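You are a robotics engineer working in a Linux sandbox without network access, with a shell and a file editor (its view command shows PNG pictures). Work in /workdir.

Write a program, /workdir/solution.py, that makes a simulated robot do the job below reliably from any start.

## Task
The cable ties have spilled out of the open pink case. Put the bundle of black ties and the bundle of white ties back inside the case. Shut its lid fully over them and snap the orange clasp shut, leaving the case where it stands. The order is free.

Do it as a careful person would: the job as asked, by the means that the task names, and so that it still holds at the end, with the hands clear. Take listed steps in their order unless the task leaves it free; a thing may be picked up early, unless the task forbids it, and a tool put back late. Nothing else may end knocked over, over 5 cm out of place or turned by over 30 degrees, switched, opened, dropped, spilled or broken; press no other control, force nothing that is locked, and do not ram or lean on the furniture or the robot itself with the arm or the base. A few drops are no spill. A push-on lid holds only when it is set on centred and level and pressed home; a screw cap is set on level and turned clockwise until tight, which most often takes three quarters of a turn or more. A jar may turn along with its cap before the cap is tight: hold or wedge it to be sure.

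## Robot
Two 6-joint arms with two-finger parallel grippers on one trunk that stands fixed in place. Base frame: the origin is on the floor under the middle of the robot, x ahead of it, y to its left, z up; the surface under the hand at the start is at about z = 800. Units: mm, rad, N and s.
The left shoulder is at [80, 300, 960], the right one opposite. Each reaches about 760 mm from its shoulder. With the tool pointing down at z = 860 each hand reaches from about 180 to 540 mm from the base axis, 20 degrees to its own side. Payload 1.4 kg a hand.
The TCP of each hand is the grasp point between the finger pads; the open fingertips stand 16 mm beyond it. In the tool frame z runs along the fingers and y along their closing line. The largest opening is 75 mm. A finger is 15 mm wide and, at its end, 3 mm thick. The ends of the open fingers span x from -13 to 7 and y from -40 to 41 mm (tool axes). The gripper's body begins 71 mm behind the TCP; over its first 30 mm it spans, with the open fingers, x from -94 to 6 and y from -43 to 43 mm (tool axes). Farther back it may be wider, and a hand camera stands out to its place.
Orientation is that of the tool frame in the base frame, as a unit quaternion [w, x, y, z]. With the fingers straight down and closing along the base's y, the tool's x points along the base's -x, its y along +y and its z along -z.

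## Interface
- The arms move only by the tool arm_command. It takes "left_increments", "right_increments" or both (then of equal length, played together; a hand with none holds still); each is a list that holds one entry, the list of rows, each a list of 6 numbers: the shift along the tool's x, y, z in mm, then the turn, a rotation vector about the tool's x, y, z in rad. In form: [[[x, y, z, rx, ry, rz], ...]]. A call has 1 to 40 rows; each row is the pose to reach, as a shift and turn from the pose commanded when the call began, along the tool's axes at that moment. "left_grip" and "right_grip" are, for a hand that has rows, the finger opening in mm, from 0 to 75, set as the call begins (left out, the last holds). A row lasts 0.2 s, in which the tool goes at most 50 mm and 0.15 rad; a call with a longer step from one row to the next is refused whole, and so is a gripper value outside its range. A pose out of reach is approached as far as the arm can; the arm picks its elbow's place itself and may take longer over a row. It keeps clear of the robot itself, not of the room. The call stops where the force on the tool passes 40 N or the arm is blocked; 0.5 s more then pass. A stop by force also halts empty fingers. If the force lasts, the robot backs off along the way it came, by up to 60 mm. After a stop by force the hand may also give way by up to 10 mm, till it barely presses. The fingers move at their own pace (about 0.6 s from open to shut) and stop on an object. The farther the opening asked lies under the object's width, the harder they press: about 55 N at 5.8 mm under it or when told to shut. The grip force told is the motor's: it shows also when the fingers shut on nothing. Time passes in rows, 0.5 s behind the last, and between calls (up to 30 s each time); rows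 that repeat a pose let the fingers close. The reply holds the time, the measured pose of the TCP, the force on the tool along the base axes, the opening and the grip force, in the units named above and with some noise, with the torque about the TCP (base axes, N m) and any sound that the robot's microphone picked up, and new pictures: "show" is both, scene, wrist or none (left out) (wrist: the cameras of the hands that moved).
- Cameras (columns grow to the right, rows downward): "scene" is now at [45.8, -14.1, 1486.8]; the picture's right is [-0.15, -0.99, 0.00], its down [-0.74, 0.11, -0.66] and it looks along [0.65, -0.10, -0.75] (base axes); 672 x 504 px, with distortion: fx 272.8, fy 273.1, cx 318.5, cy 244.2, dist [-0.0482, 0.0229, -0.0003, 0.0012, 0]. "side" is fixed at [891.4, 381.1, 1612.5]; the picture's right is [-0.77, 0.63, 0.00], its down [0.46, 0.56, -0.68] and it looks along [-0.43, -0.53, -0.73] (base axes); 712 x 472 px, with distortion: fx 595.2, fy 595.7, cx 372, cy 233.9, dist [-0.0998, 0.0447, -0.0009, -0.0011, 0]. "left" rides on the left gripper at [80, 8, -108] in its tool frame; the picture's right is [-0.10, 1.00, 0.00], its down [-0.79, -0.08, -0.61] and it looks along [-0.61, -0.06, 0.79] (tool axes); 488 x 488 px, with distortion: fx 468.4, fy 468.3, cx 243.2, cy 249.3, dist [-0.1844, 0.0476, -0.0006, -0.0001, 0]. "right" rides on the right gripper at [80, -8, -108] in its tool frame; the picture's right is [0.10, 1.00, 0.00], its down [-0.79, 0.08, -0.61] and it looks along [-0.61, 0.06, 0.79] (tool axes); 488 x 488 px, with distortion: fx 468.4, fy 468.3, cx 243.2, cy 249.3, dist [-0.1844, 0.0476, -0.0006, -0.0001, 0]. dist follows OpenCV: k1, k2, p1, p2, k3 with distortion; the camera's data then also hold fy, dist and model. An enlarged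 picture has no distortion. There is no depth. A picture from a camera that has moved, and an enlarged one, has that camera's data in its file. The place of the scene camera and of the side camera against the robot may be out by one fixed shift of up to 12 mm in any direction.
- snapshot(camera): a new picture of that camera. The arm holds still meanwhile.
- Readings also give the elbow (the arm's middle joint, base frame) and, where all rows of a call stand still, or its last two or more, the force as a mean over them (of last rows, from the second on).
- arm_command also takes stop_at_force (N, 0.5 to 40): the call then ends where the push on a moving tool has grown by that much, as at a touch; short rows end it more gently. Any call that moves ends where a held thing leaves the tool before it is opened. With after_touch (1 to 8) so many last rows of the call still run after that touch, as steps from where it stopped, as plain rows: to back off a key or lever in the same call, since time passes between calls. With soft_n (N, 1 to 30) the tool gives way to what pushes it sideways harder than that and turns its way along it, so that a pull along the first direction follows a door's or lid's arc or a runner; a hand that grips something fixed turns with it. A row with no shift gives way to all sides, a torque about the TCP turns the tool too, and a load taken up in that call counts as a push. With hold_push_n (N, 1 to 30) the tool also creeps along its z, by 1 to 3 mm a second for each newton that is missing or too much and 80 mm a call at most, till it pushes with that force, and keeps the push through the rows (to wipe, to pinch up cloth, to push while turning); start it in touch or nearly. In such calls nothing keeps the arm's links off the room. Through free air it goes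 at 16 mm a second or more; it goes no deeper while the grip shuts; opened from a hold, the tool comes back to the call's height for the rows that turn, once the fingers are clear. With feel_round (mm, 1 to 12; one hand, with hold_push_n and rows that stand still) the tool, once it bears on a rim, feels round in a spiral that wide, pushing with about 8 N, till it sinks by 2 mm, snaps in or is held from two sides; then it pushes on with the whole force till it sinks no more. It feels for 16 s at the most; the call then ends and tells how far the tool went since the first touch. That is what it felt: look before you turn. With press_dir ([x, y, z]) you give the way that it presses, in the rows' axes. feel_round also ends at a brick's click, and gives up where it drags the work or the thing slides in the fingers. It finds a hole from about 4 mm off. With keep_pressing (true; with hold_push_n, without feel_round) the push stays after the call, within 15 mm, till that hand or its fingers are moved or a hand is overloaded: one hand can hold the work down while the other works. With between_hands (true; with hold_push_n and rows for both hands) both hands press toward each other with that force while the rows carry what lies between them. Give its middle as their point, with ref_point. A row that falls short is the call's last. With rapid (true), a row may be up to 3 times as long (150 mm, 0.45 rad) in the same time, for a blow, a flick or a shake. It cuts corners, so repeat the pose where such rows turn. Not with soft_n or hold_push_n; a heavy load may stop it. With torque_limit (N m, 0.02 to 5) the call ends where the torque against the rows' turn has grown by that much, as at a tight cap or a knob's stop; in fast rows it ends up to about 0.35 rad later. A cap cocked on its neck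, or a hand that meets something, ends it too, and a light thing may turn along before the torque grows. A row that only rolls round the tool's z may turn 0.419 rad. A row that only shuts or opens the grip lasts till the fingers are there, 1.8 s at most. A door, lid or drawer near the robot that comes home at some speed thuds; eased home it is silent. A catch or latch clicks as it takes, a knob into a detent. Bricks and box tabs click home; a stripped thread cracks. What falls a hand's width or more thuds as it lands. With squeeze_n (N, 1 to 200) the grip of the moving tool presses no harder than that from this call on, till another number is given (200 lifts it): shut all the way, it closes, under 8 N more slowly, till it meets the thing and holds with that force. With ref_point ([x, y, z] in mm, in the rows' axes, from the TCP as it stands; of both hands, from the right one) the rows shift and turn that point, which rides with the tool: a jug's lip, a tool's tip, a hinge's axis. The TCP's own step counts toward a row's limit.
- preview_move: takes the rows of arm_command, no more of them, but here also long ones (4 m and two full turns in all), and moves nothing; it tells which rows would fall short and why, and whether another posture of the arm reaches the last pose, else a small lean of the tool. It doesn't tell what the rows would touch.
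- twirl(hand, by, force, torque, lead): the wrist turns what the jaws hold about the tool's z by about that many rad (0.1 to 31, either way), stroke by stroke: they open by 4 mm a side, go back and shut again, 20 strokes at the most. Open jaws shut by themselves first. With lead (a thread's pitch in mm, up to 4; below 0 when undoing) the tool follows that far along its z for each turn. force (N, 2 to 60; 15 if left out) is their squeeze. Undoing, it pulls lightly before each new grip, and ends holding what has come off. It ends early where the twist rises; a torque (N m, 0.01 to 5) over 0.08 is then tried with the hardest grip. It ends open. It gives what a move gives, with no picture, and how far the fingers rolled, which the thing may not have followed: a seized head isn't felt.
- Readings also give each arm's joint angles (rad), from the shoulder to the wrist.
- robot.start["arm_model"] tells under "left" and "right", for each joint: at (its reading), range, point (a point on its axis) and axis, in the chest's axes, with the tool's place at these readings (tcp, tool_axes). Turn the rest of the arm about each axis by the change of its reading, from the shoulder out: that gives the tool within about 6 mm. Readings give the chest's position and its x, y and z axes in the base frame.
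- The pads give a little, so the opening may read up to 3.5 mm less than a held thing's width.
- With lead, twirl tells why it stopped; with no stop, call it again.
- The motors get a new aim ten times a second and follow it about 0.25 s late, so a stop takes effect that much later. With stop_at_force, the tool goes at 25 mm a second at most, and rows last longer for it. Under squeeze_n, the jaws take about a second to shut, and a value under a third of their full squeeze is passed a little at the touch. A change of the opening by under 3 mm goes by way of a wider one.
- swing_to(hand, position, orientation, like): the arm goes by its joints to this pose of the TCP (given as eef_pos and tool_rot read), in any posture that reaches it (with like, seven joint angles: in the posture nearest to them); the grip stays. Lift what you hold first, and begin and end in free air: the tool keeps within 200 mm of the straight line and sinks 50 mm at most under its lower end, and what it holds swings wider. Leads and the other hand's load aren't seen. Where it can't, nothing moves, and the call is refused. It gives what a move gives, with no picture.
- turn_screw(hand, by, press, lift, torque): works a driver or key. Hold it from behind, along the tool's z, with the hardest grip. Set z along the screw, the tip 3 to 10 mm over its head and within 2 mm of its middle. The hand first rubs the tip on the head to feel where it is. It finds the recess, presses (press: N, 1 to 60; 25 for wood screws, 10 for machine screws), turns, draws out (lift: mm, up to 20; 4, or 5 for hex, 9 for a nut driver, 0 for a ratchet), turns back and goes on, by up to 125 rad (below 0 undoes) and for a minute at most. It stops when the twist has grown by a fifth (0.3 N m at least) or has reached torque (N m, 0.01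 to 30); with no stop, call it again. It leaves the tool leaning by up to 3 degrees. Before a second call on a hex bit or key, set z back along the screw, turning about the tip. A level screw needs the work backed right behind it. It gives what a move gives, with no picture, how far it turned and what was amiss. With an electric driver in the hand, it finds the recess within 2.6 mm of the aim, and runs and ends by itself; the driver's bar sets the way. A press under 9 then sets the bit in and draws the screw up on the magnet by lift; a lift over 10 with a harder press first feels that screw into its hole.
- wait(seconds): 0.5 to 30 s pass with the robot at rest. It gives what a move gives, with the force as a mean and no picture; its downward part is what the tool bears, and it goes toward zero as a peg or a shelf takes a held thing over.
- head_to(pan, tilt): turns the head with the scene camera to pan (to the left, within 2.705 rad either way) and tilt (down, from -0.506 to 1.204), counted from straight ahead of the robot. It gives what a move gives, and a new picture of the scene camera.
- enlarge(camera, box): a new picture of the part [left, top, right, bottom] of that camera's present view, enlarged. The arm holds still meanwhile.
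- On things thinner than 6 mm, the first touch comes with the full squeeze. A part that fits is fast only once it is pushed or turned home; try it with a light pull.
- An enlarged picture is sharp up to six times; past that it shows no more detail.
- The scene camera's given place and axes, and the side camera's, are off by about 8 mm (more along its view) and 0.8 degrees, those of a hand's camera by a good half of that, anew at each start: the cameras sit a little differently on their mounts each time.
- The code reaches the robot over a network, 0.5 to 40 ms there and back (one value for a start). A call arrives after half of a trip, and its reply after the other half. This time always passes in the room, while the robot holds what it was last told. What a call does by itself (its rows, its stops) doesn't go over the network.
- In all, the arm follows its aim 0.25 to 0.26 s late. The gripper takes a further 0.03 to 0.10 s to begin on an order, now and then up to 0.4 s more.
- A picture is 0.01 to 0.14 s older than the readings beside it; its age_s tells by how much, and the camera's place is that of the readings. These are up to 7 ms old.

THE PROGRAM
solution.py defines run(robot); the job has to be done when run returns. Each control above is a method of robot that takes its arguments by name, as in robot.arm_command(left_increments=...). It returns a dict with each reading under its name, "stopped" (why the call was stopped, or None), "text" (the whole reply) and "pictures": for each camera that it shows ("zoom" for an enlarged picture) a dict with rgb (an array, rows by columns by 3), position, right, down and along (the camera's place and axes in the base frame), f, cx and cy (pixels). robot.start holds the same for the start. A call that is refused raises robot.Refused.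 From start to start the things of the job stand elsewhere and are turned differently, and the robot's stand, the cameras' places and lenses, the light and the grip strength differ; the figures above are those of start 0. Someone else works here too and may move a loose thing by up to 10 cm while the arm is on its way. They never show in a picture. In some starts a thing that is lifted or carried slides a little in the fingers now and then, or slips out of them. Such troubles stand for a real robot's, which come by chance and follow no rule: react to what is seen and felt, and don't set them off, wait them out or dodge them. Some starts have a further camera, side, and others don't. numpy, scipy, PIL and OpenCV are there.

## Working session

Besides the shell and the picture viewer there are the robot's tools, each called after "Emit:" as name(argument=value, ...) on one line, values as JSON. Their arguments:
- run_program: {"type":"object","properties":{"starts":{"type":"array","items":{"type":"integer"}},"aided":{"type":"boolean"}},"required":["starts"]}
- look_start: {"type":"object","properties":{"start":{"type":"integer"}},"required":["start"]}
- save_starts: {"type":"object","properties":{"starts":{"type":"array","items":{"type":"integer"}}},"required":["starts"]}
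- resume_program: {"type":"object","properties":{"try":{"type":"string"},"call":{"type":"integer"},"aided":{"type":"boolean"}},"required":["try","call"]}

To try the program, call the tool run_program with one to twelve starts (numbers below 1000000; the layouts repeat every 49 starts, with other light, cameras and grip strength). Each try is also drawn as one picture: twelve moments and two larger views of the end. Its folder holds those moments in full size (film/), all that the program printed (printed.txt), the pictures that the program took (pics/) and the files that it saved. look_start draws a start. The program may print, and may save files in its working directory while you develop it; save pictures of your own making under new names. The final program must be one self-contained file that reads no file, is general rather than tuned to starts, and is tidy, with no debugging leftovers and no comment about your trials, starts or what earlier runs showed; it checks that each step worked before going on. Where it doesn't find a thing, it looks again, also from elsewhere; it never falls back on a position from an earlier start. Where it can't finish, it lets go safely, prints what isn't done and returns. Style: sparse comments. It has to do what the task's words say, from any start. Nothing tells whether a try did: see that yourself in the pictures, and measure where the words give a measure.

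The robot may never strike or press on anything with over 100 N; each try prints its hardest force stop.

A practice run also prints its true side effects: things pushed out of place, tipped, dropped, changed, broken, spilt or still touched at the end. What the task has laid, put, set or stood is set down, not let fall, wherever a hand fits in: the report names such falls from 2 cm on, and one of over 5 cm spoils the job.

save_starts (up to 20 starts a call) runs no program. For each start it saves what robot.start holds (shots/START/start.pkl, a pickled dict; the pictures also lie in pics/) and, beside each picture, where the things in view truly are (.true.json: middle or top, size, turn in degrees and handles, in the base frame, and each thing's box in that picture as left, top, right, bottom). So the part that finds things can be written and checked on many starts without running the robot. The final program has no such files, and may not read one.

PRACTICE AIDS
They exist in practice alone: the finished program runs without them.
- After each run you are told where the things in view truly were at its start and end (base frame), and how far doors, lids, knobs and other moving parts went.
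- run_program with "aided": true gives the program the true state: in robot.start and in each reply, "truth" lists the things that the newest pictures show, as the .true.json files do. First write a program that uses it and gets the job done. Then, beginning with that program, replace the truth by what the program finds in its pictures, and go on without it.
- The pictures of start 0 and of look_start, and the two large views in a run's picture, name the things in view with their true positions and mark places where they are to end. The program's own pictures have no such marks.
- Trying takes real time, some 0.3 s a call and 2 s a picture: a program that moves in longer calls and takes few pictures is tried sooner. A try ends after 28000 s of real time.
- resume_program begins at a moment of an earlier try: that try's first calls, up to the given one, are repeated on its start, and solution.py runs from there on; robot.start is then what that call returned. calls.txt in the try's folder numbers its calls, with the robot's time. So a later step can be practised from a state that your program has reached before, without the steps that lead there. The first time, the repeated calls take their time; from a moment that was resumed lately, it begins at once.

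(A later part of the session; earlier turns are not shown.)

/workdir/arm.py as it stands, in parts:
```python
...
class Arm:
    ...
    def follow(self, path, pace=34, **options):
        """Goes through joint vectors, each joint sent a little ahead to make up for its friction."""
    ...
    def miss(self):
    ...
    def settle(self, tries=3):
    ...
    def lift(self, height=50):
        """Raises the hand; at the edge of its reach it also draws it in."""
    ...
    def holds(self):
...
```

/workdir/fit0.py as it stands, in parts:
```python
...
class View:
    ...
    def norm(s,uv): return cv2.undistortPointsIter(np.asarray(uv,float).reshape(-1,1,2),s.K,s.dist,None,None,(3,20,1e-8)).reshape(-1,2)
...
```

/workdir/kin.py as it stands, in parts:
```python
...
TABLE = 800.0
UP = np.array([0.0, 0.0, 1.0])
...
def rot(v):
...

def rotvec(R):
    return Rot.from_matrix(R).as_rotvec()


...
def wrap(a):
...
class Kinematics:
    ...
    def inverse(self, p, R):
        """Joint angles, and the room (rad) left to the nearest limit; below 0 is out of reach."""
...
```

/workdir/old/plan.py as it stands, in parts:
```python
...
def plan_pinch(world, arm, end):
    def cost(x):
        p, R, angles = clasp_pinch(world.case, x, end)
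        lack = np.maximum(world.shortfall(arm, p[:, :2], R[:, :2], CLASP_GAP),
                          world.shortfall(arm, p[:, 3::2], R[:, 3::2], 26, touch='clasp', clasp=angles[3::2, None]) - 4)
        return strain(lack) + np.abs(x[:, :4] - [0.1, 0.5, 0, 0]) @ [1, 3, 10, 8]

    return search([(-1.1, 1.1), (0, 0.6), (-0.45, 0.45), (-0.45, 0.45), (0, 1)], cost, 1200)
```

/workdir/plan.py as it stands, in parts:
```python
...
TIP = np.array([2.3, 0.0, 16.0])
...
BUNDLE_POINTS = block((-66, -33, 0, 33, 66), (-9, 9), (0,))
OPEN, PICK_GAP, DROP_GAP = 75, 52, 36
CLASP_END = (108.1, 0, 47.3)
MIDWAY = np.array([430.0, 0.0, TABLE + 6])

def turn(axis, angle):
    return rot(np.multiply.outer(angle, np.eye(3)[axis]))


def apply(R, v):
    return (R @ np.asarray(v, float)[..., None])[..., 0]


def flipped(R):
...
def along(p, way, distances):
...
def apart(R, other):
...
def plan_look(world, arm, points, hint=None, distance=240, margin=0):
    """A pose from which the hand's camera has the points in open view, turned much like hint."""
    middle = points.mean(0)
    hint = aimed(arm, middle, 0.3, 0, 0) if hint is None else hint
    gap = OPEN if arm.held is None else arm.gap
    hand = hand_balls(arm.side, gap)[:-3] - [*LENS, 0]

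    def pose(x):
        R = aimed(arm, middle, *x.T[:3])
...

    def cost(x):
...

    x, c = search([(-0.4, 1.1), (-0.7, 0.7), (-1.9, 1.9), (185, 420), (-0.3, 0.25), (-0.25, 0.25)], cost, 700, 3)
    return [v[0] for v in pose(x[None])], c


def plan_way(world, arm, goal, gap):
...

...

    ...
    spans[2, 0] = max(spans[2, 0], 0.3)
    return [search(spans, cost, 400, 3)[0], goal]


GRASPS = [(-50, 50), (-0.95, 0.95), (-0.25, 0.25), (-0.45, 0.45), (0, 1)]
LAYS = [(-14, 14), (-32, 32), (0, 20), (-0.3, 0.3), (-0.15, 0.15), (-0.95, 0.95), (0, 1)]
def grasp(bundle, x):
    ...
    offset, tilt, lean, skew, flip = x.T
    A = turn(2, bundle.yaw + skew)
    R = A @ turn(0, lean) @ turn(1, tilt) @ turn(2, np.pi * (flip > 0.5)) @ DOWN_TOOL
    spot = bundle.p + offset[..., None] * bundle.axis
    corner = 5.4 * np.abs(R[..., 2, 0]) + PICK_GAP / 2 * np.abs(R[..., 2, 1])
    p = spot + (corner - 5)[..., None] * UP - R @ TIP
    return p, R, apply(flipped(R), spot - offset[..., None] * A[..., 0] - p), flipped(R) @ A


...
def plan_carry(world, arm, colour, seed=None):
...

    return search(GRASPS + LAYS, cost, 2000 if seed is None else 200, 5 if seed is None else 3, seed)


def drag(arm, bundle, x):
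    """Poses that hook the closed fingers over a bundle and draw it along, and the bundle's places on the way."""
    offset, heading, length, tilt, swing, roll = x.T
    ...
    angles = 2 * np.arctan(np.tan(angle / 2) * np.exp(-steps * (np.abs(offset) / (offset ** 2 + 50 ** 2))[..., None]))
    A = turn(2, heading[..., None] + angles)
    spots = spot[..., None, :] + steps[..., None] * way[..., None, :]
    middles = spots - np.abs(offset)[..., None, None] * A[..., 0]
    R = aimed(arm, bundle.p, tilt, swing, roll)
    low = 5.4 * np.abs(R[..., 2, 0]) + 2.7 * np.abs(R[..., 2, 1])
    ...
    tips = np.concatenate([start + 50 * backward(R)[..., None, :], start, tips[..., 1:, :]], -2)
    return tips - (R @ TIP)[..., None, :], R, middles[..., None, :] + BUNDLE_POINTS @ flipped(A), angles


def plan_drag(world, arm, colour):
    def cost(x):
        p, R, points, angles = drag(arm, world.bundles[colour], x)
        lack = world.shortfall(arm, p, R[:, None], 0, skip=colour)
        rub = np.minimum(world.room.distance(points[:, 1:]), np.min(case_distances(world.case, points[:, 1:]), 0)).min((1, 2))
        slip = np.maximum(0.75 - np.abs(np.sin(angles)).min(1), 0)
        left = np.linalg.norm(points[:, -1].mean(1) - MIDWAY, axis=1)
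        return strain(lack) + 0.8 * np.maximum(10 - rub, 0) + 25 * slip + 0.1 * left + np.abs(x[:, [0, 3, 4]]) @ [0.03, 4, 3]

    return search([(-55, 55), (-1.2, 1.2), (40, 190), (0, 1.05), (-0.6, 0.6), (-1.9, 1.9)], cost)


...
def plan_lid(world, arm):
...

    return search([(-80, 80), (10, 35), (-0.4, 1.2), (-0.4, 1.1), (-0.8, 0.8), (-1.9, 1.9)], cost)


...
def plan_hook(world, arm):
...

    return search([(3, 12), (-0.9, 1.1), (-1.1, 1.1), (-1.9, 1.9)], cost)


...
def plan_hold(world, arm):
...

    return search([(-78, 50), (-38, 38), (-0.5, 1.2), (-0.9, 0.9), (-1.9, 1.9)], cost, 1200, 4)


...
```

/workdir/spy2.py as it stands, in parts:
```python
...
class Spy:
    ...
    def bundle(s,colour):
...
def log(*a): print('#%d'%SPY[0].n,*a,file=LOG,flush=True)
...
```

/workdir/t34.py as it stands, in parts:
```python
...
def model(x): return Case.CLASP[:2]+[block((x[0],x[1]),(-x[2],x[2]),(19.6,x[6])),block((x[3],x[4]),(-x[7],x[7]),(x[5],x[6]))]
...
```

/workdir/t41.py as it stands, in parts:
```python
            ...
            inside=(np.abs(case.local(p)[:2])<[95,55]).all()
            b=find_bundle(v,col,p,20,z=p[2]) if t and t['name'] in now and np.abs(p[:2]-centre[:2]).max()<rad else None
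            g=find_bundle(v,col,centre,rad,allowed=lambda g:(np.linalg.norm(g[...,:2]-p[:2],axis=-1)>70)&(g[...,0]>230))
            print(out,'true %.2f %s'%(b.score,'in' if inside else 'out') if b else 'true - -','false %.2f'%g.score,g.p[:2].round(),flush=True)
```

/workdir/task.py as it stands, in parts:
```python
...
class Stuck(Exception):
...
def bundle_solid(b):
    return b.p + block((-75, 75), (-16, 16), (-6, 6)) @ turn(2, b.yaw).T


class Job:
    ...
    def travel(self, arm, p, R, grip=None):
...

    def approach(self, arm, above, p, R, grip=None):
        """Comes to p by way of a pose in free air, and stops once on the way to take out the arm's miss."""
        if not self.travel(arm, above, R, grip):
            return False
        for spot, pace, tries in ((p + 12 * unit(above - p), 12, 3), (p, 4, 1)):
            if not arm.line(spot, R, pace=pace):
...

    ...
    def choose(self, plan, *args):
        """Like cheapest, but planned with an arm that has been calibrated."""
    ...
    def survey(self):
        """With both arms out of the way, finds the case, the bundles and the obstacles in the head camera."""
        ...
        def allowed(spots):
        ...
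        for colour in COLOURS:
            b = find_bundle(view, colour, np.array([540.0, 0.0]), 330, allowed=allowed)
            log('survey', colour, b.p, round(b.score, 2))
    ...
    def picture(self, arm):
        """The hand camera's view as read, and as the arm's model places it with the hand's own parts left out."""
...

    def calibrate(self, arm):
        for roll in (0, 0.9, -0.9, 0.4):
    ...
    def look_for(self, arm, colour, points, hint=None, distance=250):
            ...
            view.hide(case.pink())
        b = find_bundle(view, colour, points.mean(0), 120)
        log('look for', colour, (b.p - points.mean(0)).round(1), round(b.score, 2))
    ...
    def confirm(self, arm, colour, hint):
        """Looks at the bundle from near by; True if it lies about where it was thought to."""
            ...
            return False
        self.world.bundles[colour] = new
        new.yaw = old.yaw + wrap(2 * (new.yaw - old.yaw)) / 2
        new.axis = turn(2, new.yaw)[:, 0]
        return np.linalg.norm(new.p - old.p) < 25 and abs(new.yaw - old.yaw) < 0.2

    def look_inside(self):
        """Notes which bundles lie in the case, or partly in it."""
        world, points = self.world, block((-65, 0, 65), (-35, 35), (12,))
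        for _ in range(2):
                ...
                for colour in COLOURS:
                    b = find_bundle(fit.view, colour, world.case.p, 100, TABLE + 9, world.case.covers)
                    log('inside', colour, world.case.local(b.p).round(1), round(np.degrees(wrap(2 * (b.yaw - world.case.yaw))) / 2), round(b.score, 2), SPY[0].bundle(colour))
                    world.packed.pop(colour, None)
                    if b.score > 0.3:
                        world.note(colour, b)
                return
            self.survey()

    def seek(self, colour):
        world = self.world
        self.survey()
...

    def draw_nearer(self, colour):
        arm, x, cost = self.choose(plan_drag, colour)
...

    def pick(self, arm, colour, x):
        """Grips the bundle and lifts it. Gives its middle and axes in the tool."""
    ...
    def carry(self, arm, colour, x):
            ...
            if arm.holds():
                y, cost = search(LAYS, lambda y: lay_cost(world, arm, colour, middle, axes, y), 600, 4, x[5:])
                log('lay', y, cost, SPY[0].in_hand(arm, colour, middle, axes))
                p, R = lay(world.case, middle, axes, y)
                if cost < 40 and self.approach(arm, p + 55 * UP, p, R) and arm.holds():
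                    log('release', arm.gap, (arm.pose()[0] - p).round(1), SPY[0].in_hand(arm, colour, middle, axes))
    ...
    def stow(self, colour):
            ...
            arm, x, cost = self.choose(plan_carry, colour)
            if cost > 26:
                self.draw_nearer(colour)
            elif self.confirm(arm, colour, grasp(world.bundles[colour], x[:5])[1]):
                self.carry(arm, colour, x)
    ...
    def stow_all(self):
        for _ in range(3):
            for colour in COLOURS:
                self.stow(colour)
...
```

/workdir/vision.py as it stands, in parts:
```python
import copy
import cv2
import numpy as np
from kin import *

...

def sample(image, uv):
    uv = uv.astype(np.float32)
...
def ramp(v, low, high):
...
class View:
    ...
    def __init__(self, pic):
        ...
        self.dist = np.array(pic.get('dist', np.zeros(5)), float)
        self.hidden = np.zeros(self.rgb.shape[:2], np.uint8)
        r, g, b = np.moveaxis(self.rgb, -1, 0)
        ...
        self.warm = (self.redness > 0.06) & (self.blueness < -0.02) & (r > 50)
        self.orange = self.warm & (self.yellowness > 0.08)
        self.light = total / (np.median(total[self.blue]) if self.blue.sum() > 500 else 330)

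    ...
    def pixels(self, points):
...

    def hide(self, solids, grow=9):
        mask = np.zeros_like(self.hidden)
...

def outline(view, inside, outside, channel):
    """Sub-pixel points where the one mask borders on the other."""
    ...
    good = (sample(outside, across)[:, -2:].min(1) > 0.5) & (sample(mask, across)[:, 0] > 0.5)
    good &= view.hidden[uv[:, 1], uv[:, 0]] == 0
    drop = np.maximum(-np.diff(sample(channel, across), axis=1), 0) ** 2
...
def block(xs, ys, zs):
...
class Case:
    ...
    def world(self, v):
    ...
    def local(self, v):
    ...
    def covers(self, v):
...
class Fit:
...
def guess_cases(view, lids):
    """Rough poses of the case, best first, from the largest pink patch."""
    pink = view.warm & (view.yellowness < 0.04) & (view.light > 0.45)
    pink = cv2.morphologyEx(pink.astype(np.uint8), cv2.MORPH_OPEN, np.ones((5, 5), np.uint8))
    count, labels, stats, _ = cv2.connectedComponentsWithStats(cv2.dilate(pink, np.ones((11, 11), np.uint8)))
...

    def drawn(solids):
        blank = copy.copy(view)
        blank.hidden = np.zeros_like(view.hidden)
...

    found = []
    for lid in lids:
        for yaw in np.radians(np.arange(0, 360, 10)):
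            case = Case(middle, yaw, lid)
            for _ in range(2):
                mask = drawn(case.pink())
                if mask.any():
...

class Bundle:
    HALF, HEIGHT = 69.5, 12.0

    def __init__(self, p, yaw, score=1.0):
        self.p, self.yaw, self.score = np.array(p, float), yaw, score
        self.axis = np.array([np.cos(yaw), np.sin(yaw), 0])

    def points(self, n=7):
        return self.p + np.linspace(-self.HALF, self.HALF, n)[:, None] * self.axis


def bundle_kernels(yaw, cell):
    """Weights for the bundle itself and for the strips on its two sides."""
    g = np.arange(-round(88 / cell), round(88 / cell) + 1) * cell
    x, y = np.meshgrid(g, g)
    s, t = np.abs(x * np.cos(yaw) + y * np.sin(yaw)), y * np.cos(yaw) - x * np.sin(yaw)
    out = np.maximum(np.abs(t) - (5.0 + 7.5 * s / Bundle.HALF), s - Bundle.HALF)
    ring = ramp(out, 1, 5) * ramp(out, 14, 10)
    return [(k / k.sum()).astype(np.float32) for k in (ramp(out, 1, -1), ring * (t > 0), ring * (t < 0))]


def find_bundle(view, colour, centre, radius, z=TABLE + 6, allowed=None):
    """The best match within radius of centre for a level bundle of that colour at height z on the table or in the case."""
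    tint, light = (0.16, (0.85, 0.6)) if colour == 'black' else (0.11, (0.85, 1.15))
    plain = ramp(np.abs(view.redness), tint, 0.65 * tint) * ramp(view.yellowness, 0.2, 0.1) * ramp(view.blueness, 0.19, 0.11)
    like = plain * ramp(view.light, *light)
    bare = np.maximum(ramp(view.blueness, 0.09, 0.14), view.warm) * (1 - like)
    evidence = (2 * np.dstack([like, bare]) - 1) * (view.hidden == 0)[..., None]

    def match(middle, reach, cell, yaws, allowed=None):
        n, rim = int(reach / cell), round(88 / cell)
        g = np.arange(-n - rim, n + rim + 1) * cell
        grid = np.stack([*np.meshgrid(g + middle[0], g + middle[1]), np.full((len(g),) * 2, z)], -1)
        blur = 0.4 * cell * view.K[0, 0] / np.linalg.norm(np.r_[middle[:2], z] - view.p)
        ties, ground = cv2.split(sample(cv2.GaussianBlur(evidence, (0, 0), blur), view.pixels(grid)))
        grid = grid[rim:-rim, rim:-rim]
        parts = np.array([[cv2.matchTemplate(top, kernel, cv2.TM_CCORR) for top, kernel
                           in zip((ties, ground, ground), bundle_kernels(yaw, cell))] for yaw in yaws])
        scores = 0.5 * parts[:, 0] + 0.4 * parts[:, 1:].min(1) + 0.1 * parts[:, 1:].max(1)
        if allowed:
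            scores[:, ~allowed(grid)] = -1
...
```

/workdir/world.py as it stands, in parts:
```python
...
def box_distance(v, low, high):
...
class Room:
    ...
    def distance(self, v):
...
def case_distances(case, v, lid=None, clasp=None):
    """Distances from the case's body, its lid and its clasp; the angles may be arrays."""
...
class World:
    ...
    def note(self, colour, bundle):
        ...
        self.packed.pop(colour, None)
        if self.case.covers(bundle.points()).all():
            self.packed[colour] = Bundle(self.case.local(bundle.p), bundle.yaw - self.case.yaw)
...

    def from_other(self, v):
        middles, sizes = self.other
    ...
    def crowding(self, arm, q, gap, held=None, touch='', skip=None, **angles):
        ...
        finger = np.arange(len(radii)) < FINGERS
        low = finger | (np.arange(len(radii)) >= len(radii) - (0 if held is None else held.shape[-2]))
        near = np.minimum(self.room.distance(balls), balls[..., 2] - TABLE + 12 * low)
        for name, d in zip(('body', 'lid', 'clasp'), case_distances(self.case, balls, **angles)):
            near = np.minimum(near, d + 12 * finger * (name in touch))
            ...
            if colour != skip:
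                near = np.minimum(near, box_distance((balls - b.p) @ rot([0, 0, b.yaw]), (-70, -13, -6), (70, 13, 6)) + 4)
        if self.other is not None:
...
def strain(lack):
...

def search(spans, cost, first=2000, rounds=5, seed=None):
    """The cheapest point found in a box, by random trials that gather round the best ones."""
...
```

```bash
cd /workdir; python3 - <<'EOF'
def rep(a,b):
    global s
    assert s.count(a)==1,(s.count(a),a)
    s=s.replace(a,b)
def cut(a,b,new=''):
    global s
    i=s.index(a); j=s.index(b,i) if b else len(s); old=s[i:j]; s=s[:i]+new+s[j:]; return old

s=open('world.py').read()
cut("def search(spans",None)
rep("""        low = finger | (np.arange(len(radii)) >= len(radii) - (0 if held is None else held.shape[-2]))
        near = np.minimum(self.room.distance(balls), balls[..., 2] - TABLE + 12 * low)
""","""        carried = np.arange(len(radii)) >= len(radii) - (0 if held is None else held.shape[-2])
        near = np.minimum(self.room.distance(balls), balls[..., 2] - TABLE + 12 * (finger | carried))
""")
rep("box_distance((balls - b.p) @ rot([0, 0, b.yaw]), (-70, -13, -6), (70, 13, 6)) + 4)","box_distance((balls - b.p) @ b.R, (-70, -13, -6), (70, 13, 6)) + 4 - 6 * carried)")
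rep("if self.case.covers(bundle.points()).all():","if self.case.covers(bundle.p) and bundle.p[2] < TABLE + 12:")
open('world.py','w').write(s.rstrip()+'\n')

s=open('plan.py').read()
helpers=cut("def turn(axis, angle):","def apply(")
rep("OPEN, PICK_GAP, DROP_GAP = 75, 52, 36","OPEN, PICK_GAP, DROP_GAP = 75, 48, 36")
rep("GRASPS = [(-50, 50), (-0.95, 0.95),","GRASPS = [(-56, 56), (-1, 1),")
rep("    A = turn(2, bundle.yaw + skew)\n","    A = bundle.R @ turn(2, skew)\n")
rep("spot = bundle.p + offset[..., None] * bundle.axis\n    corner = 5.4 * np.abs(R[..., 2, 0]) + PICK_GAP / 2 * np.abs(R[..., 2, 1])\n    p = spot + (corner - 5)[..., None] * UP - R @ TIP",
    "spot, normal = bundle.p + offset[..., None] * bundle.R[:, 0], bundle.R[:, 2]\n    p = spot + (np.abs(normal @ R) @ [5.4, PICK_GAP / 2, 0] - 5)[..., None] * normal - R @ TIP")
rep("offset[..., None] * bundle.axis\n    home","offset[..., None] * bundle.R[:, 0]\n    home")
rep("return search(GRASPS + LAYS, cost, 2000 if seed is None else 200, 5 if seed is None else 3, seed)","return search(GRASPS + LAYS, cost, 2000 if seed is None else 300, 11, seed)")
rep("(-0.25, 0.25)], cost, 700, 3)","(-0.25, 0.25)], cost, 700, 25)")
rep("search(spans, cost, 400, 3)[0]","search(spans, cost, 400)[0]")
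rep("(-0.6, 0.6), (-1.9, 1.9)], cost)","(-0.6, 0.6), (-1.9, 1.9)], cost, 2000, 20)")
rep("(-0.8, 0.8), (-1.9, 1.9)], cost)","(-0.8, 0.8), (-1.9, 1.9)], cost, 2000, 12)")
rep("(-1.1, 1.1), (-1.9, 1.9)], cost)","(-1.1, 1.1), (-1.9, 1.9)], cost, 2000)")
s=s.replace("cost, 1200, 4)","cost, 1200)")
rep("""        left = np.linalg.norm(points[:, -1].mean(1) - MIDWAY, axis=1)
        return strain(lack) + 0.8 * np.maximum(10 - rub, 0) + 25 * slip + 0.1 * left + np.abs(x[:, [0, 3, 4]]) @ [0.03, 4, 3]
""","""        end = points[:, -1].mean(1)
        hemmed = np.maximum(70 - world.clearance(along(end, UP, [30, 80, 130])).min(1), 0)
        return (strain(lack) + 0.8 * np.maximum(10 - rub, 0) + 25 * slip + 0.2 * hemmed
                + 0.1 * np.linalg.norm(end - MIDWAY, axis=1) + np.abs(x[:, [0, 3, 4]]) @ [0.03, 4, 3])
""")
rep("rub = np.minimum(world.room.distance(points[:, 1:]), np.min(case_distances(world.case, points[:, 1:]), 0)).min((1, 2))","rub = world.clearance(points[:, 1:]).min((1, 2))")
open('plan.py','w').write(s)

s=open('world.py').read()
rep("    def from_other(self","""    def clearance(self, v):
        return np.min([self.room.distance(v), *case_distances(self.case, v)], 0)

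    def from_other(self""")
open('world.py','w').write(s)

s=open('kin.py').read()
rep("def rotvec(R):",helpers+"def rotvec(R):")
open('kin.py','w').write(s)

s=open('vision.py').read()
rep("def sample(image, uv):",'''def search(spans, cost, first, enough=np.inf, seed=None):
    """The cheapest point found in a box, by random trials that gather round the best ones.
    A result that is near enough but not below it is searched for again at more length."""
    rng = np.random.default_rng(0)
    low, high = np.array(spans, float).T
    for count, rounds, shrink in ((first, 5, 0.65), (4000, 14, 0.85)):
        x = rng.uniform(low, high, (count, len(low)))
        if seed is not None:
            x[0] = seed
        c = cost(x)
        for k in range(rounds):
            best = np.argsort(c)[:max(4, int(48 * shrink ** (1.6 * k)))]
            step = rng.normal(size=(400, len(low))) * (rng.random((400, len(low))) < 0.5) * (high - low) * 0.15 * shrink ** k
            trial = np.clip(x[rng.choice(best, 400)] + step, low, high)
            x, c = np.r_[x[best], trial], np.r_[c[best], cost(trial)]
        seed = x[c.argmin()]
        if not enough < c.min() < enough + 100:
            break
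    return seed, c.min()


def sample(image, uv):''')
cut("class Bundle:",None,'''class Bundle:
    HALF = 69.5

    def __init__(self, p, yaw, pitch=0.0, score=1.0):
        self.p, self.yaw, self.pitch, self.score = np.array(p, float), yaw, pitch, score
        self.R = turn(2, yaw) @ turn(1, pitch)

    def points(self):
        return self.p + np.outer(np.linspace(-self.HALF, self.HALF, 7), self.R[:, 0])


def resting(case, x):
    """Middles and pitches of bundles that lie over (x, y, yaw): on the table, in the case or on its rim."""
    s = np.linspace(-Bundle.HALF, Bundle.HALF, 20)
    line = np.c_[x[:, :2], 0 * x[:, 0]][:, None] + s[:, None] * turn(2, x[:, 2])[:, None, :, 0]
    inside = case.covers(line)
    crossing = np.diff(inside, axis=1)
    rim = np.pad(crossing, ((0, 0), (1, 0))) & (s > 0) | np.pad(crossing, ((0, 0), (0, 1))) & (s < 0)
    ground = np.where(rim, 42, 6 + 3 * inside)
    slopes = (ground[:, None, 10:] - ground[:, :10, None]) / (s[10:] - s[:10, None])
    heights = (ground[:, :10, None] - slopes * s[:10, None]).reshape(len(x), -1)
    return np.c_[x[:, :2], TABLE + heights.max(1)], -np.arctan(slopes.reshape(len(x), -1)[np.arange(len(x)), heights.argmax(1)])


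def bundle_weights(s, t):
    """For places along and across a bundle: how much each counts as the bundle, and as the strip on either side."""
    out = np.maximum(np.abs(t) - (5.0 + 7.5 * np.abs(s) / Bundle.HALF), np.abs(s) - Bundle.HALF)
    ring = ramp(out, 1, 5) * ramp(out, 14, 10)
    return [(w / w.sum()).astype(np.float32) for w in (ramp(out, 1, -1), ring * (t > 0), ring * (t < 0))]


def find_bundle(view, case, colour, centre, radius, allowed=None):
    """The best match for a bundle of that colour, with bare table or case round it, within radius of centre."""
    tint, light = (0.16, (0.85, 0.6)) if colour == 'black' else (0.11, (0.85, 1.15))
    plain = ramp(np.abs(view.redness), tint, 0.65 * tint) * ramp(view.yellowness, 0.2, 0.1) * ramp(view.blueness, 0.19, 0.11)
    like = plain * ramp(view.light, *light)
    bare = np.maximum(ramp(view.blueness, 0.09, 0.14), view.warm) * (1 - like)
    blur = 1.3 * view.K[0, 0] / np.linalg.norm(np.r_[centre[:2], TABLE] - view.p)
    evidence = cv2.GaussianBlur((2 * np.dstack([like, bare, bare]) - 1) * (view.hidden == 0)[..., None], (0, 0), blur)

    def score(ties, left, right):
        return 0.5 * ties + 0.4 * np.minimum(left, right) + 0.1 * np.maximum(left, right)

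    def square(half):
        return np.meshgrid(*[3.0 * np.arange(-(half // 3), half // 3 + 1)] * 2)

    x, y = square(radius + 90)
    grid = np.stack([x + centre[0], y + centre[1], 0 * x + TABLE + 7], -1)
    tops, grid = cv2.split(sample(evidence, view.pixels(grid))), grid[30:-30, 30:-30]
    (x, y), yaws = square(90), np.radians(np.arange(0, 180, 6))
    scores = np.array([score(*[cv2.matchTemplate(top, w, cv2.TM_CCORR) for top, w in zip(tops, bundle_weights(
        x * np.cos(yaw) + y * np.sin(yaw), y * np.cos(yaw) - x * np.sin(yaw)))]) for yaw in yaws])
    if allowed:
        scores[:, ~allowed(grid)] = -1
    k, i, j = np.unravel_index(scores.argmax(), scores.shape)
    rough = np.r_[grid[i, j, :2], yaws[k]]
    spots = block(np.arange(-82, 83, 4), np.arange(-24, 25, 3), (0,))
    weights = np.transpose(bundle_weights(*spots.T[:2]))

    def cost(x):
        p, pitch = resting(case, x)
        seen = sample(evidence, view.pixels(p[:, None] + spots @ np.swapaxes(turn(2, x[:, 2]) @ turn(1, pitch), 1, 2)))
        return 0.03 * (p[:, 2] > TABLE + 12) - score(*(seen * weights).sum(1).T)

    x, c = search(rough[:, None] + np.outer([30, 30, 0.3], [-1, 1]), cost, 1500, seed=rough)
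    p, pitch = resting(case, x[None])
    return Bundle(p[0], x[2], pitch[0], -c)
''')
open('vision.py','w').write(s)

s=open('task.py').read()
rep("@ turn(2, b.yaw).T","@ b.R.T")
rep("find_bundle(view, colour, np.array([540.0, 0.0]), 330, allowed=allowed)","find_bundle(view, fit.case, colour, np.array([540.0, 0.0]), 330, allowed)")
rep("find_bundle(view, colour, points.mean(0), 120)","find_bundle(view, case, colour, points.mean(0), 120)")
rep("find_bundle(fit.view, colour, world.case.p, 100, TABLE + 9, world.case.covers)","find_bundle(fit.view, world.case, colour, world.case.p, 100, world.case.covers)")
rep("""        self.world.bundles[colour] = new
        new.yaw = old.yaw + wrap(2 * (new.yaw - old.yaw)) / 2
        new.axis = turn(2, new.yaw)[:, 0]
        return np.linalg.norm(new.p - old.p) < 25 and abs(new.yaw - old.yaw) < 0.2
""","""        if new.R[:, 0] @ old.R[:, 0] < 0:
            new = Bundle(new.p, new.yaw + np.pi, -new.pitch)
        self.world.note(colour, new)
        return colour in self.world.bundles and np.linalg.norm(new.p - old.p) < 25 and apart(new.R, old.R) < 0.2
""")
rep("""                    world.packed.pop(colour, None)
                    if b.score > 0.3:
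                        world.note(colour, b)
                return
""","""                    if b.score > 0.3:
                        world.note(colour, b)
                        seen.append(world.case.local(b.p))
                # One bundle may hide the other.
                world.packed = {c: b for c, b in world.packed.items() if any(np.linalg.norm(b.p - p) < 35 for p in seen)}
                return
""")
rep("world, points = self.world, block((-65, 0, 65), (-35, 35), (12,))","world, points, seen = self.world, block((-65, 0, 65), (-35, 35), (12,)), []")
rep("middle, axes, y), 600, 4, x[5:])","middle, axes, y), 600, 10, x[5:])")
cut("    def draw_nearer","    def pick(",'''    def draw_nearer(self, colour, now):
        """Drags the bundle along the table if that makes it clearly easier to carry. False if it would not."""
        arm, x, cost = self.choose(plan_drag, colour)
        _, R, points, way = drag(arm, self.world.bundles[colour], x)
        after = copy.copy(self.world)
        after.bundles = {**after.bundles, colour: Bundle(points[-1].mean(0), np.arctan2(*(points[-1, -1] - points[-1, 1])[1::-1]))}
        later = min(plan_carry(after, a, colour)[1] for a in self.arms)
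        log('after drag', after.bundles[colour].p, later)
        if cost > 60 or later > 0.7 * now - 4:
            return False
        if self.confirm(arm, colour, R):
            p, R = drag(arm, self.world.bundles[colour], x)[:2]
            if self.travel(arm, p[0], R, grip=0) and arm.line(p[1], R, pace=10):
                arm.settle()
                arm.follow(arm.model.inverse(p[2:], R)[0], pace=8)
            arm.lift()
            self.survey()
        return True

''')
rep("""            if cost > 26:
                self.draw_nearer(colour)
            elif self.confirm(""","""            if cost > 22 and self.draw_nearer(colour, cost):
                continue
            if cost > 55:
                raise Stuck(f'the {colour} bundle is out of reach')
            if self.confirm(""")
s=s.replace("import numpy as np\n","import copy\nimport numpy as np\n",1)
open('task.py','w').write(s)
EOF
sed -i 's/b=find_bundle(v,col,p,20,z=p\[2\])/b=find_bundle(v,case,col,p,21)/; s/g=find_bundle(v,col,centre/g=find_bundle(v,case,col,centre/; s/,g.p\[:2\].round(),flush=True)/,g.p[:2].round(),b and fit.good and ((b.p-p)@b.R).round(),b and round((np.degrees(b.yaw)-t["yaw"]+90)%180-90),flush=True)/' t41.py
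time OMP_NUM_THREADS=1 python3 t41.py "'030_start1/' in f or '030_start23' in f"
```

```text
030_start1   4 zoom black true 0.88 out false 0.46 [394. 159.] [-1.  2.  0.] -1
030_start1   4 zoom white true 0.35 out false 0.34 [685. 325.] [ 5. 12.  0.] 15
030_start1   7 right black true - - false 0.30 [670.  62.] None None
030_start1   7 right white true - - false 0.38 [578.  16.] None None
030_start1  10 right black true - - false 0.29 [743. 128.] None None
030_start1  10 right white true 0.16 out false 0.16 [504. 101.] [-9. 30.  0.] -35
030_start1  13 right black true 0.89 out false 0.84 [366. 228.] False 1
030_start1  13 right white true - - false 0.07 [427.  82.] None None
030_start1  23 zoom black true 0.88 out false 0.46 [358.  84.] [-1.  2.  0.] 0
030_start1  23 zoom white true 0.35 out false 0.34 [685. 325.] [ 4. 12.  0.] 14
030_start1  26 right black true 0.90 out false 0.74 [335. 159.] False 2
030_start1  26 right white true - - false 0.07 [376.   3.] None None
030_start1  35 right white true 0.08 out false 0.04 [536. 114.] [13. 41.  0.] 26
030_start1  46 right black true 0.79 in false 0.39 [547.  55.] [ 0. -1. -1.] -1
030_start1  46 right white true - - false 0.19 [506. 101.] None None
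030_start1  49 zoom black true 0.81 in false 0.60 [561.  53.] [ 1. -1. -1.] -1
030_start1  49 zoom white true 0.35 out false 0.34 [685. 325.] [ 5. 12.  0.] 14
030_start1  52 right black true 0.81 in false 0.30 [696.  84.] [ 2. -1. -1.] -1
030_start1  52 right white true - - false 0.17 [569. -63.] None None
030_start1  56 left black true 0.70 in false 0.35 [669.  84.] [-2. -1. -1.] -1
030_start1  56 left white true - - false 0.36 [549. 146.] None None
030_start1  59 left black true 0.73 in false 0.25 [645.  22.] [-0. -1. -1.] -1
030_start1  59 left white true 0.77 out false 0.35 [642. 149.] [ 3. -0.  0.] 0
030_start1  62 left black true 0.72 in false 0.32 [558.  72.] [-1. -1. -1.] -1
030_start1  62 left white true 0.85 out false 0.44 [633. 148.] [ 2. -0.  0.] -1
030_start1  65 left black true 0.74 in false 0.45 [561.  66.] [-1. -1. -1.] -1
030_start1  65 left white true 0.85 out false 0.45 [633. 148.] [4. 0. 0.] 0
030_start1  72 zoom black true 0.81 in false 0.60 [561.  53.] [ 1. -0. -1.] -1
030_start1  72 zoom white true 0.15 out false 0.34 [683. 324.] [0. 4. 0.] -6
030_start1  77 right black true 0.81 in false 0.32 [548.  59.] [ 2. -1. -1.] -1
030_start1  77 right white true 0.08 out false 0.17 [572. -64.] [ -1. -10.   0.] -6
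030_start1  81 left black true - - false 0.23 [745. 287.] None None
030_start1  81 left white true 0.47 out false 0.19 [542. 306.] [-10. -13.   0.] 1
030_start1  85 right black true - - false 0.34 [ 589. -171.] None None
030_start1  85 right white true - - false 0.11 [439. -97.] None None
030_start1  88 right black true - - false 0.32 [622. -85.] None None
030_start1  88 right white true - - false 0.08 [735. -82.] None None
030_start1  91 right black true - - false 0.33 [334. 175.] None None
030_start1  91 right white true - - false 0.11 [445.  68.] None None
030_start1  94 right black true 0.62 in false 0.34 [647. -86.] [ 1. -2. -1.] -1
030_start1  94 right white true -0.18 out false 0.16 [529. -51.] [46. 12.  0.] -19
030_start1  98 left black true - - false 0.29 [658.  94.] None None
030_start1  98 left white true -0.03 out false 0.18 [520. 293.] False -49
030_start1 102 right black true - - false 0.35 [ 685. -214.] None None
030_start1 102 right white true - - false 0.09 [ 482. -104.] None None
030_start1 105 right black true - - false 0.34 [484. -54.] None None
030_start1 105 right white true - - false 0.10 [400. -41.] None None
030_start1 108 right black true - - false 0.33 [454. 144.] None None
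030_start1 108 right white true - - false 0.06 [422. 182.] None None
030_start1 111 right black true - - false 0.34 [ 480. -211.] None None
030_start1 111 right white true - - false 0.07 [ 320. -160.] None None
030_start23   4 zoom black true 0.89 out false 0.54 [ 313. -159.] [-4.  0.  0.] -1
030_start23   4 zoom white true 0.78 out false 0.31 [635. 136.] [-3. -0.  0.] 0
030_start23   7 right black true - - false 0.34 [766. -86.] None None
030_start23   7 right white true - - false 0.07 [ 776. -269.] None None
030_start23  10 right black true - - false 0.29 [ 813. -179.] None None
030_start23  10 right white true - - false 0.14 [ 530. -170.] None None
030_start23  13 right black true 0.86 out false 0.33 [ 424. -133.] False 0
030_start23  13 right white true - - false 0.08 [ 294. -264.] None None
030_start23  24 right white true - - false 0.07 [ 797. -168.] None None
030_start23  34 right black true 0.77 in false 0.35 [ 700. -306.] [-0. -0. -1.] 0
030_start23  34 right white true - - false 0.18 [ 505. -183.] None None
030_start23  37 right black true - - false 0.33 [393. -74.] None None
030_start23  37 right white true 0.87 out false 0.47 [470. -57.] [-1.  1.  0.] 1
030_start23  45 right black true 0.26 in false 0.20 [ 673. -158.] [26. 19. 32.] 65
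030_start23  54 right black true 0.75 in false 0.35 [ 692. -307.] [-0. -0. -1.] 0
030_start23  54 right white true 0.84 in false 0.29 [ 684. -245.] [-1. -0. -1.] 1
030_start23  57 zoom black true 0.51 in false 0.45 [ 609. -182.] [-1. -1. -1.] 0
030_start23  57 zoom white true 0.81 in false 0.32 [635. 135.] [-1.  0. -1.] 1
real	1m49.331s
user	1m40.692s
sys	0m8.631s
```

```bash
cd /workdir; python3 - <<'EOF'
def rep(a,b):
    global s
    assert s.count(a)==1,(s.count(a),a)
    s=s.replace(a,b)
def cut(a,b,new=''):
    global s
    i=s.index(a); j=s.index(b,i) if b else len(s); old=s[i:j]; s=s[:i]+new+s[j:]; return old
s=open('vision.py').read()
cut("    def hide(self","def outline(",'''    def covered(self, solids, grow=1):
        mask = np.zeros(self.hidden.shape, np.uint8)
        for v in solids:
            cv2.fillConvexPoly(mask, cv2.convexHull(self.pixels(v).astype(np.int32)), 1)
        return cv2.dilate(mask, np.ones((grow, grow), np.uint8)) > 0

    def hide(self, solids, grow=9):
        self.hidden = self.hidden | self.covered(solids, grow)


''')
rep("self.hidden = np.zeros(self.rgb.shape[:2], np.uint8)","self.hidden = np.zeros(self.rgb.shape[:2], bool)")
rep("good &= view.hidden[uv[:, 1], uv[:, 0]] == 0","good &= ~view.hidden[uv[:, 1], uv[:, 0]]")
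rep("* (view.hidden == 0)[..., None]","* ~view.hidden[..., None]")
rep("        self.orange = self.warm & (self.yellowness > 0.08)\n","        self.orange, self.pink = self.warm & (self.yellowness > 0.08), self.warm & (self.yellowness < 0.04)\n")
rep("""    pink = view.warm & (view.yellowness < 0.04) & (view.light > 0.45)
    pink = cv2.morphologyEx(pink.astype(np.uint8),""","""    pink = cv2.morphologyEx((view.pink & (view.light > 0.45)).astype(np.uint8),""")
cut("\n    def drawn(solids):","    found = []\n    for lid")
s=s.replace("drawn(","view.covered(")
open('vision.py','w').write(s)
s=open('world.py').read()
s=s.replace("(view.hidden == 0)","~view.hidden")
open('world.py','w').write(s)
s=open('task.py').read()
rep('''    def approach(self, arm, above, p, R, grip=None):
        """Comes to p by way of a pose in free air, and stops once on the way to take out the arm's miss."""
        if not self.travel(arm, above, R, grip):
            return False
''','''    def approach(self, arm, above, p, R, grip=None, check=None):
        """Comes to p by way of a pose in free air, and stops once on the way to take out the arm's miss."""
        if not self.travel(arm, above, R, grip) or check and not check(arm):
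            return False
''')
rep("    def calibrate(self",'''    def case_in_place(self, arm):
        view = self.picture(arm)[1]
        inside = view.covered(self.world.case.pink())
        wrong = (view.blue & inside | view.pink & ~inside)[~view.hidden].sum()
        log('in place', (wrong / (view.blue | view.pink)[~view.hidden].sum()).round(3))
        return wrong < 0.15 * (view.blue | view.pink)[~view.hidden].sum()

    def calibrate(self''')
rep("self.approach(arm, p + 55 * UP, p, R) and","self.approach(arm, p + 55 * UP, p, R, check=self.case_in_place) and")
rep("        for _ in range(2):\n            if arm.holds() and","        for _ in range(3):\n            if arm.holds() and")
rep("""        _, R, points, way = drag(arm, self.world.bundles[colour], x)
        after = copy.copy(self.world)
        after.bundles = {**after.bundles, colour: Bundle(points[-1].mean(0), np.arctan2(*(points[-1, -1] - points[-1, 1])[1::-1]))}
""","""        _, R, middles, yaws, _ = drag(arm, self.world.bundles[colour], x)
        after = copy.copy(self.world)
        after.bundles = {**after.bundles, colour: Bundle(middles[-1], yaws[-1])}
""")
open('task.py','w').write(s)
s=open('plan.py').read()
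rep('''and draw it along, and the bundle's places on the way."""''','''and draw it along. Also gives, for steps on the way, the
    bundle's middle, its yaw, and its angle to the pull."""''')
rep("    A = turn(2, heading[..., None] + angles)\n","    yaws = heading[..., None] + angles\n")
rep("[..., None, None] * A[..., 0]\n    R = aimed","[..., None, None] * turn(2, yaws)[..., 0]\n    R = aimed")
rep("R, middles[..., None, :] + BUNDLE_POINTS @ flipped(A), angles","R, middles, yaws, angles")
rep("p, R, points, angles = drag(","p, R, middles, yaws, angles = drag(")
rep("world.clearance(points[:, 1:])","world.clearance(middles[:, 1:, None] + BUNDLE_POINTS @ turn(2, -yaws[:, 1:]))")
rep("        end = points[:, -1].mean(1)\n","")
rep("along(end, UP","along(middles[:, -1], UP"); rep("norm(end - MIDWAY","norm(middles[:, -1] - MIDWAY")
open('plan.py','w').write(s)
EOF
cat > t48.py <<'EOF'
from off import *
for s in eval(sys.argv[1]):
    w,arms=world(s); out='%2d'%s; t=time.time()
    for colour in('black','white'):
        for k in range(4):
            res=[(*plan_carry(w,a,colour),a) for a in arms]; x,c,a=min(res,key=lambda r:r[1])
            out+=' | %s %s %3.0f'%(colour[0],a.side[0],c)
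            if c<=22: break
            d,dc,da=min([(*plan_drag(w,a,colour),a) for a in arms],key=lambda r:r[1])
            _,R,m,y,_=drag(da,w.bundles[colour],d); old=w.bundles[colour]; w.bundles[colour]=Bundle(m[-1],y[-1])
            later=min(plan_carry(w,a,colour)[1] for a in arms)
            out+=' drag %s %.0f %s>%s later %.0f'%(da.side[0],dc,old.p[:2].round(),m[-1,:2].round(),later)
            if dc>60 or later>0.7*c-4: out+=' NO'; break
        y=x[5:]; w.bundles.pop(colour); w.packed[colour]=Bundle([y[0],y[1],9],y[3]); out+=' y %.0f h %.0f'%(y[1],y[2])
    print(out,'%.0fs'%(time.time()-t),flush=True)
EOF
(OMP_NUM_THREADS=1 python3 t48.py "[1,19,20,22,25,13,38]" > v/o1.txt & OMP_NUM_THREADS=1 python3 t48.py "[33,40,44,48,42,43]" > v/o2.txt; wait); sort -n v/o1.txt v/o2.txt
```

```text
 1 | b l   4 y -21 h 0 | w l  17 y 20 h 0 17s
13 | b r   6 y -17 h 3 | w r 118 drag l 15 [716.  82.]>[531.  40.] later 7 | w r   7 y 20 h 0 33s
19 | b r   7 y -20 h 3 | w l  65 drag l 28 [688.  -9.]>[499. -26.] later 11 | w r  11 y -21 h 10 56s
20 | b r  16 y -27 h 14 | w r  22 drag l 2 [575. -29.]>[429.  -1.] later 18 NO y -24 h 13 46s
22 | b r   5 y -19 h 0 | w r  12 y 21 h 0 12s
25 | b r   5 y -19 h 0 | w r  72 drag l 10 [690.  34.]>[502.  10.] later 8 | w r   8 y 25 h 2 41s
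33 | b r   5 y 21 h 0 | w r  11 y -21 h 0 20s
38 | b l   5 y 12 h 0 | w l 485 drag l 25 [727. 148.]>[619. 108.] later 10 | w l  10 y -24 h 0 35s
40 | b r   4 y -21 h 0 | w r  43 drag l 7 [647. -34.]>[460. -15.] later 10 | w r  10 y 14 h 0 36s
42 | b r  10 y 21 h 8 | w r 250 drag l 15 [726.  66.]>[542.  18.] later 10 | w r  10 y -9 h 0 45s
43 | b r   5 y -18 h 2 | w l 169 drag l 33 [732. -56.]>[572. -33.] later 5 | w r   5 y 18 h 1 38s
44 | b r   4 y -21 h 0 | w r  17 y 20 h 3 19s
48 | b l   3 y 21 h 0 | w l  15 y -21 h 1 16s
```

```bash
cd /workdir && ls && wc -l kin.py vision.py arm.py world.py plan.py task.py spy2.py exp10.py build.py && cat build.py spy2.py exp10.py
```

```text
arm.py
base0.py
build.py
dev.py
doc.txt
exp1.py
exp10.py
exp11.py
exp12.py
exp2.py
exp3.py
exp4.py
exp5.py
exp6.py
exp7.py
exp8.py
exp9.py
fit0.pkl
fit0.py
fit1.py
kin.py
lay.py
mont.py
off.py
old
pics
pics.py
plan.py
replay.py
runs
shots
solution.py
spy.py
spy2.py
start0
summ.py
t1.py
t10.py
t11.py
t12.py
t13.py
t14.py
t15.py
t16.py
t17.py
t18.py
t19.py
t2.py
t20.py
t21.py
t22.py
t23.py
t24.py
t25.py
t26.py
t27.py
t28.py
t29.py
t3.py
t30.py
t31.py
t32.py
t33.py
t34.py
t35.py
t36.py
t37.py
t38.py
t39.py
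t4.py
t40.py
t41.py
t42.py
t43.py
t44.py
t45.py
t46.py
t47.py
t48.py
t5.py
t6.py
t7.py
t8.py
t9.py
task.py
v
vision.py
world.py
  103 kin.py
  345 vision.py
  174 arm.py
  170 world.py
  302 plan.py
  422 task.py
   31 spy2.py
    4 exp10.py
   16 build.py
 1567 total
import sys,re
mods=sys.argv[1:]
head=[];body=[]
for m in mods:
    L=open(m+'.py').read().split('\n'); keep=[]
    for l in L:
        if re.match(r'from \w+ import \*',l): continue
        if re.match(r'(import|from) ',l):
            if l not in head: head.append(l)
            continue
        keep.append(l)
    body.append('\n'.join(keep).strip('\n'))
std=sorted(h for h in head if h.split()[1] in('copy','itertools','math','time','pickle','collections'))
rest=sorted((h for h in head if h not in std),key=lambda h:(h.startswith('from'),h))
doc=open('doc.txt').read() if 'task' in mods else ''
open('solution.py','w').write(doc+'\n'.join(std)+'\n\n'+'\n'.join(rest)+'\n\n'+'\n\n\n'.join(body)+'\n')
import pickle
np.set_printoptions(suppress=True,linewidth=200,precision=2)
class Spy:
    def __init__(s,robot):
        s.r=robot; s.start=robot.start; s.Refused=robot.Refused; s.T={}; s.n=0; s.log=[('start',{},robot.start)]; s.note(robot.start); s.T0=dict(s.T)
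    def note(s,o):
        for t in o.get('truth',[]): s.T[t['name']]=t
    def __getattr__(s,name):
        def f(**kw):
            o=getattr(s.r,name)(**kw); s.n+=1; s.note(o); s.log.append((name,kw,o)); s.o=o
            extra={k:v for k,v in o.items() if ('sound' in k or 'heard' in k or 'reach' in k)}
            if extra or o.get('stopped'): log('   !!',o.get('stopped'),extra)
            return o
        return f
    def state(s):
        if 'pink case' not in s.T0: return ''
        T=s.T; c=T['pink case']; c0=s.T0['pink case']
        return 'case d%s dyaw %s tilt %s lid %s clasp %s'%(np.array(c['centre'])-c0['centre'],c['yaw']-c0['yaw'],c['tilt'],T['pink case lid']['now'],T.get('orange case clasp',{}).get('now'))
    def bundle(s,colour):
        if 'pink case' not in s.T or colour+' cable tie bundle' not in s.T: return ''
        c=s.T['pink case']; t=s.T[colour+' cable tie bundle']; case=Case(c['centre'],np.radians(c['yaw']))
        return 'TRUE %s yaw %d tilt %s'%(case.local(np.array(t['centre'])).round(),(t['yaw']-c['yaw']+90)%180-90,t.get('tilt'))
    def in_hand(s,arm,colour,middle,axes):
        t=s.T.get(colour+' cable tie bundle')
        if not t: return ''
        p,R=arm.pose(); A=R@axes
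        return 'INHAND %s yaw %d tilt %s'%(((np.array(t['centre'])-p-R@middle)@A).round(),(t['yaw']-np.degrees(np.arctan2(A[1,0],A[0,0]))+90)%180-90,t.get('tilt'))
    def save(s): pickle.dump(s.log,open('log.pkl','wb'))
SPY=[]
def log(*a): print('#%d'%SPY[0].n,*a,file=LOG,flush=True)
LOG=open('log.txt','w')
def run(robot):
    S=Spy(robot); SPY.append(S)
    try: main(S)
    finally: S.save()
```

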